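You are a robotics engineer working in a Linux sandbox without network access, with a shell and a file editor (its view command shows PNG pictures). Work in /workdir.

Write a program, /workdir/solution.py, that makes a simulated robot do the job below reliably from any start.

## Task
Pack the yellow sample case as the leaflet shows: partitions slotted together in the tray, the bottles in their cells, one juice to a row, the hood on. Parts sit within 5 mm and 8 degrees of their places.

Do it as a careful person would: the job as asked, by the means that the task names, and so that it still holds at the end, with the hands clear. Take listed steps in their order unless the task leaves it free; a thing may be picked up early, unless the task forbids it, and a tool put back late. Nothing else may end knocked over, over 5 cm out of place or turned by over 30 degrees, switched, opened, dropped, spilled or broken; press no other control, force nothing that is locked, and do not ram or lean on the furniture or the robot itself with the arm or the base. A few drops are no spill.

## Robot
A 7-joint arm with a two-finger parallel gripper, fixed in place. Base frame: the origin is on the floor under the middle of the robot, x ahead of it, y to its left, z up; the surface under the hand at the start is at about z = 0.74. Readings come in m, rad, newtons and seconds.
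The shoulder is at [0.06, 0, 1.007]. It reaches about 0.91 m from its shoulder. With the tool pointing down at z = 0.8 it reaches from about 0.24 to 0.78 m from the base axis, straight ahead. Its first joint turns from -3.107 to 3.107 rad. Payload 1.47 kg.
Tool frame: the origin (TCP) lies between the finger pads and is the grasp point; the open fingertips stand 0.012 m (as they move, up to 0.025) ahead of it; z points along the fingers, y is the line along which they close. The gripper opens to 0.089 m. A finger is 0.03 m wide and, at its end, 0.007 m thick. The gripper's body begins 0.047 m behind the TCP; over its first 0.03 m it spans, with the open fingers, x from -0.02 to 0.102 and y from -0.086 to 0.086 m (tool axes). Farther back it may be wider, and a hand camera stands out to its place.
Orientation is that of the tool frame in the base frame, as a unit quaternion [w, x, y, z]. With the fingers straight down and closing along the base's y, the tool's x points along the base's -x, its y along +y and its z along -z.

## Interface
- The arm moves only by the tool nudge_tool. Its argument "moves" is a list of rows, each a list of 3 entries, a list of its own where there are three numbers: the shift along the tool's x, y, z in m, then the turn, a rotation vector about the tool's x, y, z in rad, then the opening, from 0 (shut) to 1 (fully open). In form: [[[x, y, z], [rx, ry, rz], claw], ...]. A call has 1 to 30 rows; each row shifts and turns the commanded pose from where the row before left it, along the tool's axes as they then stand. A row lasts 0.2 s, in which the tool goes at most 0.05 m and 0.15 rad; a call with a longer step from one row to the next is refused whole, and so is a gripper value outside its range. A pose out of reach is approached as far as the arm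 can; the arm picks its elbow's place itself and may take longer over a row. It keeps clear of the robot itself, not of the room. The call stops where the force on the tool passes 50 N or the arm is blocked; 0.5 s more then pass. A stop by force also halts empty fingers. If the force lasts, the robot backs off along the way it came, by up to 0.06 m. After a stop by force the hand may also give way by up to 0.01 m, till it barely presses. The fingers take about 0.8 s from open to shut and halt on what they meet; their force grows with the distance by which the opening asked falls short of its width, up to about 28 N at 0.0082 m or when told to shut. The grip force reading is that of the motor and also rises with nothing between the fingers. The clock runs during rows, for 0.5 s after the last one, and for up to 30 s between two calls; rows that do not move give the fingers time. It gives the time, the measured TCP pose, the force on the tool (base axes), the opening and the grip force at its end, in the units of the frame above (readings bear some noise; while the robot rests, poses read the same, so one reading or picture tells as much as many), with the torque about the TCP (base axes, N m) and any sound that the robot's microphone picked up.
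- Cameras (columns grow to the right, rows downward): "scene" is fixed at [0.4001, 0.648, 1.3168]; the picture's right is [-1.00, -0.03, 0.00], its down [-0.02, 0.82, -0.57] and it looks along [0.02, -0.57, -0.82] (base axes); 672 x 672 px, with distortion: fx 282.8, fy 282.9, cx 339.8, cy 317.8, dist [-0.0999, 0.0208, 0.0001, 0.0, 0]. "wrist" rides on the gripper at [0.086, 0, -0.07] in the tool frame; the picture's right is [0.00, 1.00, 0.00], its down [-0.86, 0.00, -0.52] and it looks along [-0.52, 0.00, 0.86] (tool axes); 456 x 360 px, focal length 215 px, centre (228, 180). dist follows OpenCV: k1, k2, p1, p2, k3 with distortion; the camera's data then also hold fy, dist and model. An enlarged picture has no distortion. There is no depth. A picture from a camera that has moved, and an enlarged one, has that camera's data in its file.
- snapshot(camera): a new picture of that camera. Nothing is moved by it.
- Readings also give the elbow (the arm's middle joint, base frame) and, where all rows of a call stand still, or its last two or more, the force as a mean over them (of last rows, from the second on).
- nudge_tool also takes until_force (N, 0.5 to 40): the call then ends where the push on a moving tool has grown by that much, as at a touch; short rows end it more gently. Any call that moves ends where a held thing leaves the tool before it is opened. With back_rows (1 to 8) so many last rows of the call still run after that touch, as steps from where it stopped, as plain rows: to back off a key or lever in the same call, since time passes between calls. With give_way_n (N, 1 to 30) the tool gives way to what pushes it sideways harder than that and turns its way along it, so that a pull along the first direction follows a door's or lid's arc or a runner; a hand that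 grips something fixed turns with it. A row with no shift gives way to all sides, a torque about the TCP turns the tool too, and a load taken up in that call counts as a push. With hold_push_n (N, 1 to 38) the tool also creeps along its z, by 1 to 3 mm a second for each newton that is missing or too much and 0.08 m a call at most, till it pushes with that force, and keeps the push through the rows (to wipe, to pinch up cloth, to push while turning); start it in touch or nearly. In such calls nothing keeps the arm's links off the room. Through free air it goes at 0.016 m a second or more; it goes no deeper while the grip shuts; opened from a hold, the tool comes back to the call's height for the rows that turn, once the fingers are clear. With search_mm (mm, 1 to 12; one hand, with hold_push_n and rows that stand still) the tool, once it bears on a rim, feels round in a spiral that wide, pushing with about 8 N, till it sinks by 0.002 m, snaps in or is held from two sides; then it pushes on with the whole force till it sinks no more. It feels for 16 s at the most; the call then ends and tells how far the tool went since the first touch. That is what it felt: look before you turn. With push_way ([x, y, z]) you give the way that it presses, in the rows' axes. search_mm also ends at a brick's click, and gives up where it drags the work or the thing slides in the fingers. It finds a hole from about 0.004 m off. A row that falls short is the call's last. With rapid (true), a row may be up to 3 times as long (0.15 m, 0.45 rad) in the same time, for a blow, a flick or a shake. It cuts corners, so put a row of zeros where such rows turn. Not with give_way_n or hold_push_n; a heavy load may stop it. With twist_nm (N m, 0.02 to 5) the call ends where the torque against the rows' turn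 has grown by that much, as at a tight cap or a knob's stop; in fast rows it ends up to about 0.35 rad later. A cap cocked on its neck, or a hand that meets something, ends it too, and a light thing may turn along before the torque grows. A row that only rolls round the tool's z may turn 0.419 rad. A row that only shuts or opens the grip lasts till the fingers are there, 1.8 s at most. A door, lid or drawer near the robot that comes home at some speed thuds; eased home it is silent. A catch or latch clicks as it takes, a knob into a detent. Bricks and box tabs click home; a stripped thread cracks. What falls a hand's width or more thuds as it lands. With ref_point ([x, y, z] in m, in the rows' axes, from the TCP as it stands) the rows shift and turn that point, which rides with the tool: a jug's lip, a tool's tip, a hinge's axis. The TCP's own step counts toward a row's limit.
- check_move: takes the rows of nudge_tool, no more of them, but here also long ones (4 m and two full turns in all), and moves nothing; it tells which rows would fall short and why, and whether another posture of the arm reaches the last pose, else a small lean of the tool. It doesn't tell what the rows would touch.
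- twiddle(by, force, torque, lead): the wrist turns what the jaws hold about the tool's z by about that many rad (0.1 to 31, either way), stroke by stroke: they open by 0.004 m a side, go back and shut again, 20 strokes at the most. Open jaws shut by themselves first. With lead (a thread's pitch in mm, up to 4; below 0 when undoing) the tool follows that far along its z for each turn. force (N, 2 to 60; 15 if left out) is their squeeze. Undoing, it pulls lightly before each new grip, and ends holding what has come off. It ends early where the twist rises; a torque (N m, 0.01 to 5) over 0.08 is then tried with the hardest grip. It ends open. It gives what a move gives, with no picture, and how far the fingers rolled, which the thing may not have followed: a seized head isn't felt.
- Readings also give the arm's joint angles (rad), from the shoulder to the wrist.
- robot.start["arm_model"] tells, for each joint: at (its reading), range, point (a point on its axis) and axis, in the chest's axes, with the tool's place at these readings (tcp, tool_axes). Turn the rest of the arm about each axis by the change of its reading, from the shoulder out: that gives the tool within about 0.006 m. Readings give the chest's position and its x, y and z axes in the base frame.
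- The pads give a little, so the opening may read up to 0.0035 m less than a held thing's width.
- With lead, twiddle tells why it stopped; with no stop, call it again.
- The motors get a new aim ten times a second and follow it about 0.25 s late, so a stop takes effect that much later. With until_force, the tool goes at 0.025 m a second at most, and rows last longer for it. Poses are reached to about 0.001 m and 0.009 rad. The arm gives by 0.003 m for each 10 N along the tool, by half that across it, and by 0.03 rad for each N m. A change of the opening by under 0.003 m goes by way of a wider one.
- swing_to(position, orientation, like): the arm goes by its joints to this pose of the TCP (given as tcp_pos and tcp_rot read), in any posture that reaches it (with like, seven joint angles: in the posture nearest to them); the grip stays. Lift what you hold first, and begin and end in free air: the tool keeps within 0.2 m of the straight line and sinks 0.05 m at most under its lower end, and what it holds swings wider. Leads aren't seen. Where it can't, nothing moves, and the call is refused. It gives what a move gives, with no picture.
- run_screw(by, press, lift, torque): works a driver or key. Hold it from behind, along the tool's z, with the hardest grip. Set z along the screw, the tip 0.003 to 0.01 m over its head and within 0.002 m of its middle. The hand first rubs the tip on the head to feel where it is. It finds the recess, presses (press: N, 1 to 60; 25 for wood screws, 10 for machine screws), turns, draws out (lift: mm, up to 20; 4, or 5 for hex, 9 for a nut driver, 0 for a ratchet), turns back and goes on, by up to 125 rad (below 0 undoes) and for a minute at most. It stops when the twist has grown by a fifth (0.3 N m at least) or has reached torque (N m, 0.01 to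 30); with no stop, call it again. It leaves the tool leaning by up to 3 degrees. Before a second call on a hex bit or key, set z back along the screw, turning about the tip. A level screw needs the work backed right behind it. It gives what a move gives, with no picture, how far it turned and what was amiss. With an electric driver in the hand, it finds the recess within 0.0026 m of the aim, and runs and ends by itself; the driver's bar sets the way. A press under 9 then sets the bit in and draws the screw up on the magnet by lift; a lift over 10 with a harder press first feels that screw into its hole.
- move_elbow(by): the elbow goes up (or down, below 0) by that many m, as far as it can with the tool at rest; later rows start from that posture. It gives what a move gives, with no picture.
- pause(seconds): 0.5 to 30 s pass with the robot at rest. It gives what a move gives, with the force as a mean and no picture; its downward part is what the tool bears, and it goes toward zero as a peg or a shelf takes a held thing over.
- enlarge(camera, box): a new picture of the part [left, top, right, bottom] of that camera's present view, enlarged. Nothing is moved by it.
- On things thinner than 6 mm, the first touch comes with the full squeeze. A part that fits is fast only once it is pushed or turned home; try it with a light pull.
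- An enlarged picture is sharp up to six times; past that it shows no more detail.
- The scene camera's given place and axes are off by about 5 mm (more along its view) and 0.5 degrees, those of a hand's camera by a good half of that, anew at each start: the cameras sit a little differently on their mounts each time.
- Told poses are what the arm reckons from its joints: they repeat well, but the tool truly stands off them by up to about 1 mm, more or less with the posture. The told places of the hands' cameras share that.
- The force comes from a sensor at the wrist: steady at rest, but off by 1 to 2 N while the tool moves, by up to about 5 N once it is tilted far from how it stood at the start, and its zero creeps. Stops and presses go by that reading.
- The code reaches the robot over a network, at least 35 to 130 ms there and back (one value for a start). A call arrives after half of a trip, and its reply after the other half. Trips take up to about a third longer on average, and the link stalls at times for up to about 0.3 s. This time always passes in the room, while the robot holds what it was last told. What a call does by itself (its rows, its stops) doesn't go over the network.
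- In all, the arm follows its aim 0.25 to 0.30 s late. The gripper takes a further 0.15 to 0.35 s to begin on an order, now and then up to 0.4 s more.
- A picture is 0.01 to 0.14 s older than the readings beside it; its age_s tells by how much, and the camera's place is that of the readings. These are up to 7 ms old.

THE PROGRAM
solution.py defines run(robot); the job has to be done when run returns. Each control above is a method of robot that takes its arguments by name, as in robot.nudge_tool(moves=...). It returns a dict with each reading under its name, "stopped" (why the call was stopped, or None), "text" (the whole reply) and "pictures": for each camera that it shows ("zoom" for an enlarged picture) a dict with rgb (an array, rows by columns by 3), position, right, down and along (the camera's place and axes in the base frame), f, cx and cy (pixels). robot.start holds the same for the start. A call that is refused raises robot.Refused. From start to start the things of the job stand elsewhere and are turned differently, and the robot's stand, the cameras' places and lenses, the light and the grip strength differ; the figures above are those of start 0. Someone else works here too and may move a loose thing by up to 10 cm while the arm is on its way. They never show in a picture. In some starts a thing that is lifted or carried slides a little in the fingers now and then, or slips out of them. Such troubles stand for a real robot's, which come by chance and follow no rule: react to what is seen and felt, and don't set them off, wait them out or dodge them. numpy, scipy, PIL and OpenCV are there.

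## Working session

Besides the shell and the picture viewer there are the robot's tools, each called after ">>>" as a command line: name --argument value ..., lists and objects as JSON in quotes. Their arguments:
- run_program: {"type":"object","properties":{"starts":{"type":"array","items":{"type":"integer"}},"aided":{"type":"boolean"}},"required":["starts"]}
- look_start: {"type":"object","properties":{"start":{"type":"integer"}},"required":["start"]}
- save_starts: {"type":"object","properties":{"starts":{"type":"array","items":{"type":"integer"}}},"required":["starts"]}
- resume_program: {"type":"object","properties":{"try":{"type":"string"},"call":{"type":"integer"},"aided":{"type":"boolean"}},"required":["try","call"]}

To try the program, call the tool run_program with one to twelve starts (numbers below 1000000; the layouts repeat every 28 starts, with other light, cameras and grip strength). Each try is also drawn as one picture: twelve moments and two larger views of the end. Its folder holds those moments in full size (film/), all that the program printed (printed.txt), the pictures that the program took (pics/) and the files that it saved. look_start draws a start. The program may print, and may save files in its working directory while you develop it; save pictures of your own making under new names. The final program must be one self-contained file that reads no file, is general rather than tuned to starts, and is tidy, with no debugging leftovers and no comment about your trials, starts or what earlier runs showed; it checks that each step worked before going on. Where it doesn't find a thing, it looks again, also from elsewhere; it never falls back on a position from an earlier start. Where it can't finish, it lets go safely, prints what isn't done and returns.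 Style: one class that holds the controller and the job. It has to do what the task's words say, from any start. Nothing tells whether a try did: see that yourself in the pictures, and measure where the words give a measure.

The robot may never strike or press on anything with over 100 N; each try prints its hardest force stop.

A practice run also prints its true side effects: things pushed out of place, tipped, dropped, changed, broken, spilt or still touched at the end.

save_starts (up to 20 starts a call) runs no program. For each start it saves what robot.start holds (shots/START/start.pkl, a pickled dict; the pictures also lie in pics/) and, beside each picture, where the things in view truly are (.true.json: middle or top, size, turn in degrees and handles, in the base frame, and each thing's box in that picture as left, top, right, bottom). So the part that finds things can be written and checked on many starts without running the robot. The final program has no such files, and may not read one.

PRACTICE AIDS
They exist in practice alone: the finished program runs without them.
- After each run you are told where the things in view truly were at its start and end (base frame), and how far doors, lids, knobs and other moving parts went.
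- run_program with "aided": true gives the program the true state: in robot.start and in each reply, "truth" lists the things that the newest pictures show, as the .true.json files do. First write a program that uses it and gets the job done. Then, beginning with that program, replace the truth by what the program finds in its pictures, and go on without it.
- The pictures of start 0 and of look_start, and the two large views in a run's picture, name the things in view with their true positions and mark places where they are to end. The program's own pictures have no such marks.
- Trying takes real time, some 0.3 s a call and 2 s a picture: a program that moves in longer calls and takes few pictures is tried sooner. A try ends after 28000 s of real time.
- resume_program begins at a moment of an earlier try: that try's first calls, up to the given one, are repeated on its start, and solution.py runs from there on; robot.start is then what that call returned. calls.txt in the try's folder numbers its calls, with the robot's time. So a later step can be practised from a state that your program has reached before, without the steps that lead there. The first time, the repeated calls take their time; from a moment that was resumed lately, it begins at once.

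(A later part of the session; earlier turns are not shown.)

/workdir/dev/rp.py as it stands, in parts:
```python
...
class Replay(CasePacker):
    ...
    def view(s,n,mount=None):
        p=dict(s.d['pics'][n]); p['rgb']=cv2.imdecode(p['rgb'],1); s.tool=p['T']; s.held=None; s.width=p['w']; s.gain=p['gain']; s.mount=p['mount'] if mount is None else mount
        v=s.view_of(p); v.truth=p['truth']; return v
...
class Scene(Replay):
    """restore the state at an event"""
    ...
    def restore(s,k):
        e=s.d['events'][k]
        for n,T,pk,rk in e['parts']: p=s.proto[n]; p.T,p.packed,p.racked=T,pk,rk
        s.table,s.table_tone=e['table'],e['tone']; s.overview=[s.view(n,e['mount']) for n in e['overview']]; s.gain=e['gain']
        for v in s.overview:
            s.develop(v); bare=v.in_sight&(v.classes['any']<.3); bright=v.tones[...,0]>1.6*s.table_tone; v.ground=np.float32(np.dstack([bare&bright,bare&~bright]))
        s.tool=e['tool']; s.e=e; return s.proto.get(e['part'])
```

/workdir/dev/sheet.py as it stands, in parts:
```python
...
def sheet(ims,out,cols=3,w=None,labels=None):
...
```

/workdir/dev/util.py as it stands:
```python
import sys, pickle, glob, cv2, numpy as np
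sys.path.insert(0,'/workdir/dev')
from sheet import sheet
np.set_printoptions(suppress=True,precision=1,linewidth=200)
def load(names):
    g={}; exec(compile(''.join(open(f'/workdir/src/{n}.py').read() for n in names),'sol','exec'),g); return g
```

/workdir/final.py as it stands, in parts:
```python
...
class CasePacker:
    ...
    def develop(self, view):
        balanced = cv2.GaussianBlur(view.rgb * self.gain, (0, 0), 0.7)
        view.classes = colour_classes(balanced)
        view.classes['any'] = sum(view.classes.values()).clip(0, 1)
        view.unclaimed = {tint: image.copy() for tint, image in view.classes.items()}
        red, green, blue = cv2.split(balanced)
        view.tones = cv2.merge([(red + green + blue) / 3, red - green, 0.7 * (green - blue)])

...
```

```bash
cd /workdir && ls shots | tr '\n' ' ' ; ls shots/200 shots/200/pics; python - <<'E'
import pickle,glob,numpy as np,cv2
ims=[]
ids=sorted(int(p.split('/')[1]) for p in glob.glob('shots/*/start.pkl'))
ids=[i for i in ids if i>=200 or i==118]
for i in ids:
    s=pickle.load(open(f'shots/{i}/start.pkl','rb'))
    rgb=s['pictures']['wrist']['rgb']
    im=cv2.resize(rgb,(152,120),interpolation=cv2.INTER_AREA)
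    cv2.putText(im,str(i),(2,12),0,0.45,(255,255,255),1)
    ims.append(im)
while len(ims)%10: ims.append(np.zeros_like(ims[0]))
g=np.vstack([np.hstack(ims[k:k+10]) for k in range(0,len(ims),10)])
cv2.imwrite('/tmp/g.png',g[...,::-1])
E
```

```text
0 1 10 11 115 117 118 12 13 14 15 16 17 18 19 2 20 200 201 202 203 204 205 206 207 208 209 21 210 211 212 213 214 215 216 217 218 219 22 220 221 222 223 224 225 226 227 228 229 23 230 231 232 233 234 235 236 237 238 239 24 240 241 242 243 244 245 246 247 248 249 25 250 251 252 253 254 255 256 257 258 26 27 3 30 4 41 43 5 6 69 7 8 9 shots/200:
pics
start.pkl

shots/200/pics:
000_scene.json
000_scene.png
000_scene.true.json
000_wrist.json
000_wrist.png
000_wrist.true.json
```

View /tmp/g.png

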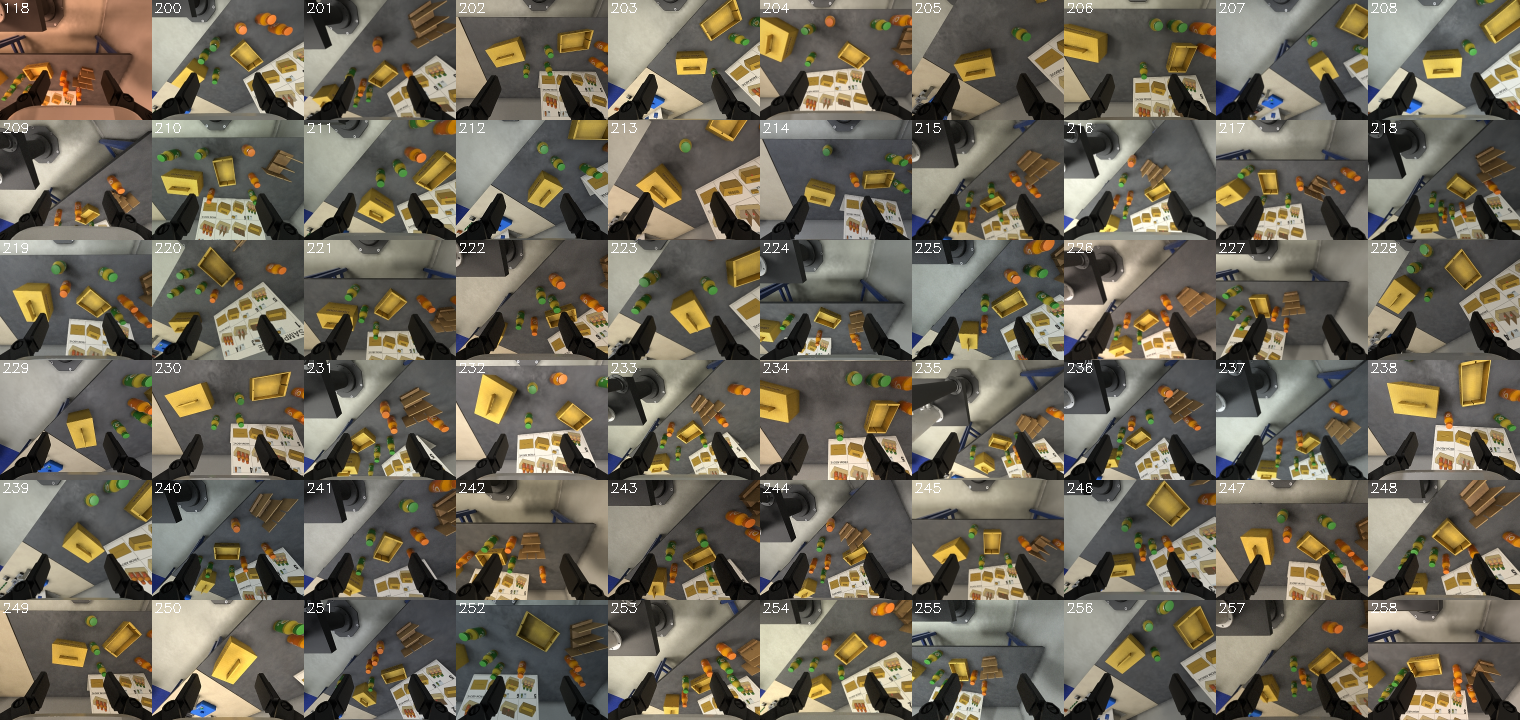

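```bash
cd /workdir && ls runs | tail -22; cat dev/rp.py; cat dev/t1.py; cat dev/sum.py; cat shots/200/pics/000_wrist.true.json | head -c 1500
```

```text
017_start106
017_start108
017_start109
017_start110
017_start111
017_start113
018_start3
019_start101
019_start103
019_start109
019_start110
019_start113
020_start114
020_start115
020_start116
020_start117
022_start115
023_start115
023_start118
023_start119
023_start120
024_start118
import sys,time; sys.path.insert(0,'/workdir/dev'); sys.path.insert(0,'/workdir')
from util import *
from final import *
import final
NAMES = {'tray': 'shelf tray', 'hood': 'case hood', 'holder': 'partition holder', 'orange bottle': 'orange juice bottle', 'apple bottle': 'apple juice bottle'}
class Replay(CasePacker):
    def __init__(s,run):
        super().__init__(Rec(start=dict(tcp_rot=[1,0,0,0],tcp_pos=[0,0,0],grip_width=0,ft_force=[0,0,0])))
        s.d=pickle.load(open(glob.glob(f'/workdir/runs/{run}*/dbg.pkl')[0],'rb')); s.proto={p.name:p for p in [s.tray,s.holder]+s.steps}
    def known(s): return s.others
    def view(s,n,mount=None):
        p=dict(s.d['pics'][n]); p['rgb']=cv2.imdecode(p['rgb'],1); s.tool=p['T']; s.held=None; s.width=p['w']; s.gain=p['gain']; s.mount=p['mount'] if mount is None else mount
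        v=s.view_of(p); v.truth=p['truth']; return v
    def mk(s,name,T): return Rec(**{**vars(s.proto.get(name) or s.proto[name+' 1']),'T':T.copy()})
    def setup(s,k):
        f=s.d['fits'][k]; V=[s.view(n,f['mount']) for n in f['views']]; s.others=[s.mk(*o) for o in f['others']]; return f,s.mk(f['name'],f['T0']),V
    def err(s,part,v):
        c=[t for t in v.truth if t['name']==NAMES.get(part.name.rstrip(' 123'),part.name.rstrip(' 123'))]
        if not c: return None
        mid=apply(part.T,np.array([0,0,c[0]['size'][2]/2])); t=min(c,key=lambda t:norm(t['centre']-mid))
        return np.r_[part.T[:3,:3].T@(mid-t['centre'])*1e3,0 if part.shape is BOTTLE else (heading(part.T)/DEG-t['yaw']+90)%180-90,tilt(part.T)/DEG-t['tilt']]
    def draw(s,v,parts,k=2):
        im=cv2.resize(v.rgb.astype('u1'),None,fx=k,fy=k,interpolation=cv2.INTER_CUBIC)
        for p,col in zip(parts,((0,255,255),(255,0,255),(255,255,255))*4):
            pts,_,_=s.edge_points(p,v)
            for u in pixels(v,apply(inv(v.camera)@p.T,pts)): cv2.circle(im,tuple((((u+.5)*k-.5)*8).astype(int).tolist()),10,col,-1,cv2.LINE_AA,3)
        return im
if __name__=='__main__':
    r=Replay(sys.argv[1]); ims=[]; L=[]
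    for a in sys.argv[2:]:
        if a[0]=='p': ims.append(cv2.resize(r.view(int(a[1:])).rgb.astype('u1'),None,fx=2,fy=2)); L.append(a); continue
        f,p,V=r.setup(int(a)); p.T=f['T']; ims+=[r.draw(v,[p]) for v in V]; L+=[a]*len(V)
    sheet(ims,'/tmp/s.png',2 if len(ims)<5 else 3,w=800 if len(ims)<5 else 600,labels=L)
class Scene(Replay):
    """restore the state at an event"""
    known=CasePacker.known
    def restore(s,k):
        e=s.d['events'][k]
        for n,T,pk,rk in e['parts']: p=s.proto[n]; p.T,p.packed,p.racked=T,pk,rk
        s.table,s.table_tone=e['table'],e['tone']; s.overview=[s.view(n,e['mount']) for n in e['overview']]; s.gain=e['gain']
        for v in s.overview:
            s.develop(v); bare=v.in_sight&(v.classes['any']<.3); bright=v.tones[...,0]>1.6*s.table_tone; v.ground=np.float32(np.dstack([bare&bright,bare&~bright]))
        s.tool=e['tool']; s.e=e; return s.proto.get(e['part'])
from rp import *
ims=[]
for d in sorted(glob.glob('/workdir/runs/017*')):
    r=Scene(d.split('/')[-1]); P=r.d['pics']; n=next(i for i,p in enumerate(P) if p['f']>220)
    V=[r.view(i,P[n+5]['mount']) for i in range(n)]; r.overview=V; r.balance(V)
    for v in V:
        bare=v.in_sight&(v.classes['any']<.3); bright=v.tones[...,0]>1.6*r.table_tone; v.ground=np.float32(np.dstack([bare&bright,bare&~bright]))
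    t=time.time(); r.find_table(); t1=time.time(); r.find_things(V); t2=time.time()
    g=[r.best_grip(p) for p in r.steps]; t3=time.time()
    print(d[-3:],'%.0f %.1f'%(norm(r.table[:2,3])*1e3,heading(r.table)/DEG),'%.1f %.1f %.1f'%(t1-t,t2-t1,t3-t2),[x and '%.0f/%.1f'%(slant(x.tool)/DEG,roll(x.tool)) for x in g])
    X,Y=np.meshgrid(np.arange(-.1,.7,.003),np.arange(-.7,.7,.003),indexing='ij'); pale,dark=r.ground_at(apply(r.table,np.dstack([X,Y,0*X])))
    im=(np.dstack([pale,dark,0*dark])/np.maximum(pale+dark,1)[...,None]*255).astype('u1'); im[33,::3]=(0,0,255); ims.append(im[::-1,::-1])
sheet(ims,'/tmp/s.png',3,w=467)
import sys,glob,re
for d in sorted(glob.glob(f'/workdir/runs/{sys.argv[1]}*')):
    try: L=open(d+'/log.txt').read().split('\n')
    except Exception: print(d,'no log'); continue
    print('==',d.split('/')[-1],'layout',int(d.split('start')[-1])%28, [l for l in L if l.startswith('MOUNT')][:1])
    cur=''; low={}
    for i,l in enumerate(L):
        if l.startswith('PACK'): cur=l[5:]
        if l.startswith(('TROUBLE','NOTE')) or 'lower_in False' in l or 'sound' in l or 'out of reach' in l and i>0: print('  ',i,cur,'|',l.strip()[:190])
        m=re.match(r'  (f\d+) t\d+ ([a-z ]+?)(?: \d)? (HELD)? ?\[[\d, ]+\] ([\d.]+) d',l)
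        if m:
            k=m[2].strip()[:5]+('H' if m[3] else ''); low[k]=min(low.get(k,(9,'')),(float(m[4]),m[1]))
            e=re.search(r'ERR \[(.*?)\] yaw (\S+) tilt (\S+)/(\d+)',l)
            if e:
                v=[float(x) for x in e[1].split()]
                if max(abs(v[0]),abs(v[1]))>2.5 or abs(v[2])>4 or abs(float(e[2]))>1.3 or abs(float(e[3])-int(e[4]))>2.5: print('   ERR',l.strip()[:150])
    print('   low',' '.join(f'{k}:{v[0]:.2f}({v[1]})' for k,v in low.items() if v[0]<.72))
{"time_s": 0.0, "things": [{"name": "shelf tray", "centre": [0.35, 0.48, 0.765], "size": [0.158, 0.1, 0.05], "yaw": 46.0, "tilt": 0, "foot_top_z": [0.74, 0.79], "box": [234, 117, 334, 215]}, {"name": "long partition", "centre": [0.043, 0.733, 0.786], "size": [0.15, 0.003, 0.08], "yaw": -28.0, "tilt": 2, "foot_top_z": [0.746, 0.826]}, {"name": "short partition", "centre": [-0.002, 0.649, 0.786], "size": [0.092, 0.003, 0.08], "yaw": -28.0, "tilt": 2, "foot_top_z": [0.746, 0.826]}, {"name": "short partition", "centre": [0.02, 0.691, 0.786], "size": [0.092, 0.003, 0.08], "yaw": -28.0, "tilt": 2, "foot_top_z": [0.746, 0.826]}, {"name": "orange juice bottle", "centre": [0.169, 0.52, 0.796], "size": [0.042, 0.042, 0.112], "yaw": 163.0, "tilt": 0, "foot_top_z": [0.74, 0.852], "box": [308, 38, 373, 77]}, {"name": "orange juice bottle", "centre": [0.204, 0.589, 0.796], "size": [0.042, 0.042, 0.112], "yaw": 37.0, "tilt": 0, "foot_top_z": [0.74, 0.852], "box": [346, 68, 422, 106]}, {"name": "orange juice bottle", "centre": [0.201, 0.43, 0.796], "size": [0.042, 0.042, 0.112], "yaw": 111.0, "tilt": 0, "foot_top_z": [0.74, 0.852], "box": [247, 65, 285, 104]}, {"name": "apple juice bottle", "centre": [0.329, 0.259, 0.796], "size": [0.042, 0.042, 0.112], "yaw": 67.0, "tilt": 0, "foot_top_z": [0.74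, 0.852], "box": [137, 144, 176, 193]}, {"name": "apple juice bottle", "centre": [0.267, 0.319, 0.796], "size": [0.042, 0.042, 0.112], "yaw": -61.0, "tilt": 0, "foot_top_z": [0.74, 0.852], "box": [17
```

```bash
cd /workdir/dev && export OMP_NUM_THREADS=1 && cat > t4.py <<'E'
from rp import *
ims=[]
for d in sorted(glob.glob('/workdir/runs/017*'))[:4]+sorted(glob.glob('/workdir/runs/02[034]*')):
    try: r=Scene(d.split('/')[-1])
    except Exception as e: print(d,'none'); continue
    P=r.d['pics']; n=next((i for i,p in enumerate(P) if p['f']>220),len(P))
    V=[r.view(i) for i in range(n)]
    rgb=np.vstack([v.rgb[v.in_sight] for v in V])
    cast=np.median(rgb/(rgb.mean(1,keepdims=True)+1),axis=0)
    c=rgb/cast
    grey=rgb[c.min(1)>0.7*c.max(1)]
    grey=np.median(grey[grey.sum(1)<=np.percentile(grey.sum(1),40)],axis=0)
    print(d[-12:],n,(cast*100).round(),grey,(grey.mean()/grey*100).round(),(P[-1]['gain']*100).round())
    if d.endswith('118') and '023' in d:
        g=grey.mean()/grey
        ims=[v.rgb.astype('u1') for v in V[:3]]+[np.clip(v.rgb*g,0,255).astype('u1') for v in V[:3]]
        r.gain=g.astype('f4')
        for v in V[:3]:
            r.develop(v); k=v.classes
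            ims.append((np.dstack([k['yellow']+k['orange']+.5*k['brown'],k['yellow']+k['green']+.3*k['brown'],k['brown']*.8]).clip(0,1)*255).astype('u1'))
sheet(ims,'/tmp/s.png',3,w=500)
E
python t4.py
```

```text
017_start100 5 [110. 101.  86.] [76. 70. 63.] [ 92. 100. 111.] [ 91.  99. 112.]
017_start101 6 [ 94. 102. 100.] [67. 74. 75.] [107.  97.  96.] [107.  98.  95.]
017_start102 8 [104. 101.  91.] [82. 79. 73.] [ 95.  99. 107.] [ 95.  99. 106.]
017_start103 5 [102. 100.  94.] [62. 60. 59.] [ 97. 101. 102.] [ 98. 100. 102.]
020_start114 5 [106.  99.  91.] [74. 69. 65.] [ 94. 100. 107.] [ 94. 101. 105.]
020_start115 8 [102. 102.  93.] [82. 82. 76.] [ 98.  98. 105.] [100. 100. 100.]
020_start116 6 [ 96. 102.  99.] [76. 81. 82.] [105.  98.  97.] [104.  98.  98.]
020_start117 5 [103. 100.  93.] [63. 62. 60.] [ 98.  99. 103.] [ 98. 100. 102.]
023_start115 8 [103. 102.  92.] [83. 83. 77.] [ 98.  98. 105.] [ 98.  98. 105.]
023_start118 9 [131.  94.  73.] [108.  76.  60.] [ 75. 107. 136.] [100. 100. 100.]
023_start119 6 [105.  99.  93.] [82. 77. 74.] [ 95. 101. 105.] [ 95. 101. 104.]
023_start120 7 [103. 101.  94.] [85. 84. 81.] [ 98.  99. 103.] [ 98.  99. 103.]
/workdir/runs/024_start118 none
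```

View /tmp/s.png

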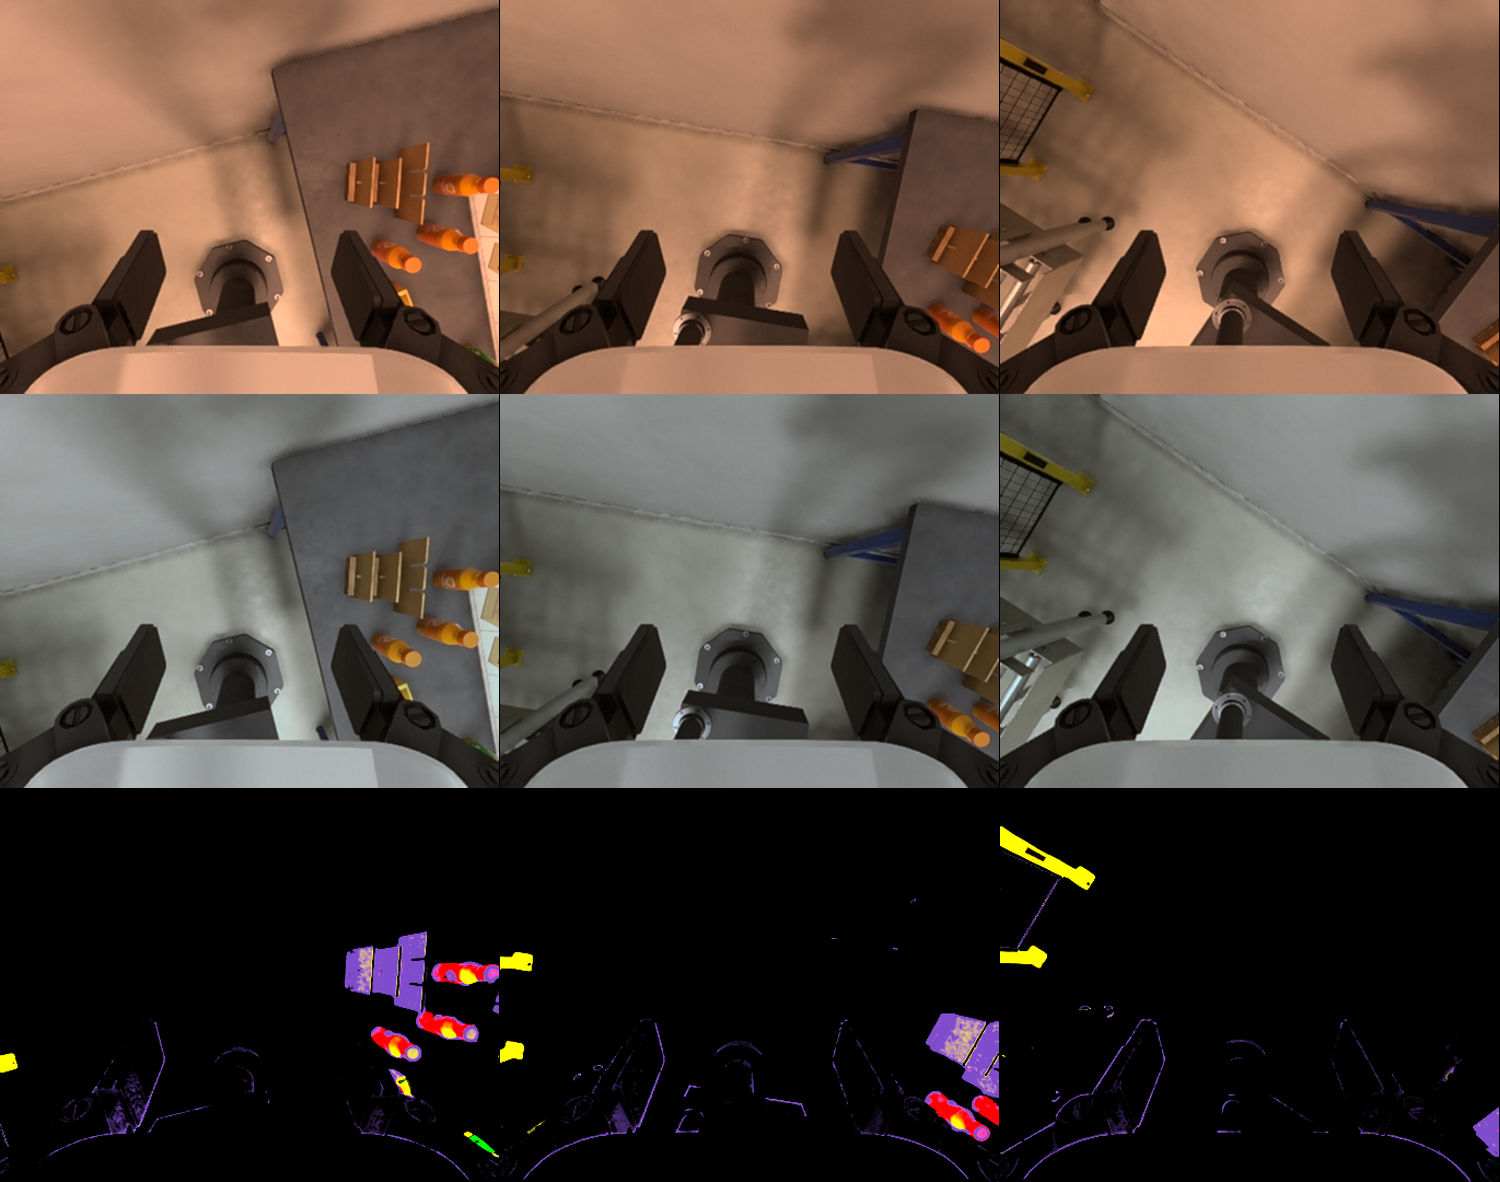

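```bash
cd /workdir/dev && export OMP_NUM_THREADS=1 && python sum.py 023_start120 | head -24 | cut -c1-200; python - <<'E'
from rp import *
r=Scene('023_start120'); 
for k,e in enumerate(r.d['events'][:8]): print(k,e['kind'],e['part'],e['pic'])
p=r.restore(3); n=r.e['pic']
print(p.name,p.T.round(3)); print(r.tray.T.round(3))
print([ (t['name'],t['centre'],t['size'],t['yaw'],t['tilt']) for t in r.d['pics'][n-1]['truth'] if 'leaf' in t['name'] or 'instr' in t['name']])
ims=[r.view(i).rgb.astype('u1') for i in (n-3,n-2,n-1)]+[v.rgb.astype('u1') for v in r.overview[:3]]
sheet(ims,'/tmp/s.png',3,w=500)
E
```

```text
== 023_start120 layout 8 ['MOUNT [-1.2 -0.1  2.5] [1.8 1.7 1.5]']
   50 orange bottle 1 t210 | NOTE test drop orange bottle 1 [ 549.6  264.5 1017.3]
   51 orange bottle 1 t210 | TROUBLE t233 test drop ['put_in']
   56 orange bottle 1 t266 | NOTE stray e2 orange bottle 1 [613, 285, 762] t91 h22 ERR [-0.9  0.6  0.7] yaw 0.0 tilt 90.5/90 f34
   57 orange bottle 1 t266 | NOTE ease e3 orange bottle 1 t289
   58 orange bottle 1 t266 | TROUBLE t289 there is no room to work in ['fetch', 'ease', 'ease', 'move_bottle_from']
   63 orange bottle 1 t325 | NOTE stray e5 orange bottle 1 [613, 285, 761] t90 h-158 ERR [0.6 0.2 0.6] yaw 0.0 tilt 90.1/90 f35
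   64 orange bottle 1 t325 | NOTE ease e6 orange bottle 1 t348
   65 orange bottle 1 t325 | TROUBLE t348 there is no room to work in ['fetch', 'ease', 'ease', 'move_bottle_from']
   70 orange bottle 1 t389 | NOTE stray e8 orange bottle 1 [613, 285, 761] t90 h21 ERR [0.1 0.5 0.7] yaw 0.0 tilt 90.2/90 f36
   71 orange bottle 1 t389 | NOTE ease e9 orange bottle 1 t416
   72 orange bottle 1 t389 | TROUBLE t416 there is no room to work in ['fetch', 'ease', 'ease', 'move_bottle_from']
   77 orange bottle 1 t456 | NOTE stray e11 orange bottle 1 [613, 285, 761] t90 h22 ERR [-0.3  0.5  0.8] yaw 0.0 tilt 90.2/90 f37
   78 orange bottle 1 t456 | NOTE ease e12 orange bottle 1 t481
   79 orange bottle 1 t456 | TROUBLE t481 there is no room to work in ['fetch', 'ease', 'ease', 'move_bottle_from']
   84 orange bottle 1 t518 | NOTE stray e14 orange bottle 1 [613, 285, 761] t90 h-158 ERR [0.3 0.1 0.6] yaw 0.0 tilt 90.0/90 f38
   85 orange bottle 1 t518 | NOTE ease e15 orange bottle 1 t542
   86 orange bottle 1 t518 | TROUBLE t542 there is no room to work in ['fetch', 'ease', 'ease', 'move_bottle_from']
   91 orange bottle 1 t581 | NOTE stray e17 orange bottle 1 [613, 285, 762] t90 h114 ERR [-0.8 -0.3  0.7] yaw 0.0 tilt 90.3/90 f39
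   92 orange bottle 1 t581 | NOTE ease e18 orange bottle 1 t605
   93 orange bottle 1 t581 | TROUBLE t605 there is no room to work in ['fetch', 'ease', 'ease', 'move_bottle_from']
   98 orange bottle 1 t644 | NOTE stray e20 orange bottle 1 [613, 286, 762] t90 h-158 ERR [-0.1 -0.9  0.3] yaw 0.0 tilt 90.4/90 f40
   99 orange bottle 1 t644 | NOTE ease e21 orange bottle 1 t668
   100 orange bottle 1 t644 | TROUBLE t668 there is no room to work in ['fetch', 'ease', 'ease', 'move_bottle_from']
0 survey None 7
1 survey None 52
2 stray orange bottle 1 52
3 ease orange bottle 1 55
4 survey None 62
5 stray orange bottle 1 62
6 ease orange bottle 1 65
7 survey None 73
orange bottle 1 [[ 0.9  0.3  0.4  0.6]
 [ 0.3  0.1 -0.9  0.3]
 [-0.4  0.9 -0.   0.8]
 [ 0.   0.   0.   1. ]]
[[-0.4  0.9  0.   0.5]
 [-0.9 -0.4  0.   0.3]
 [ 0.   0.   1.   0.7]
 [ 0.   0.   0.   1. ]]
[('leaflet', [0.754, 0.17, 0.873], [0.42, 0.193, 0.265], -83.0, 0)]
```

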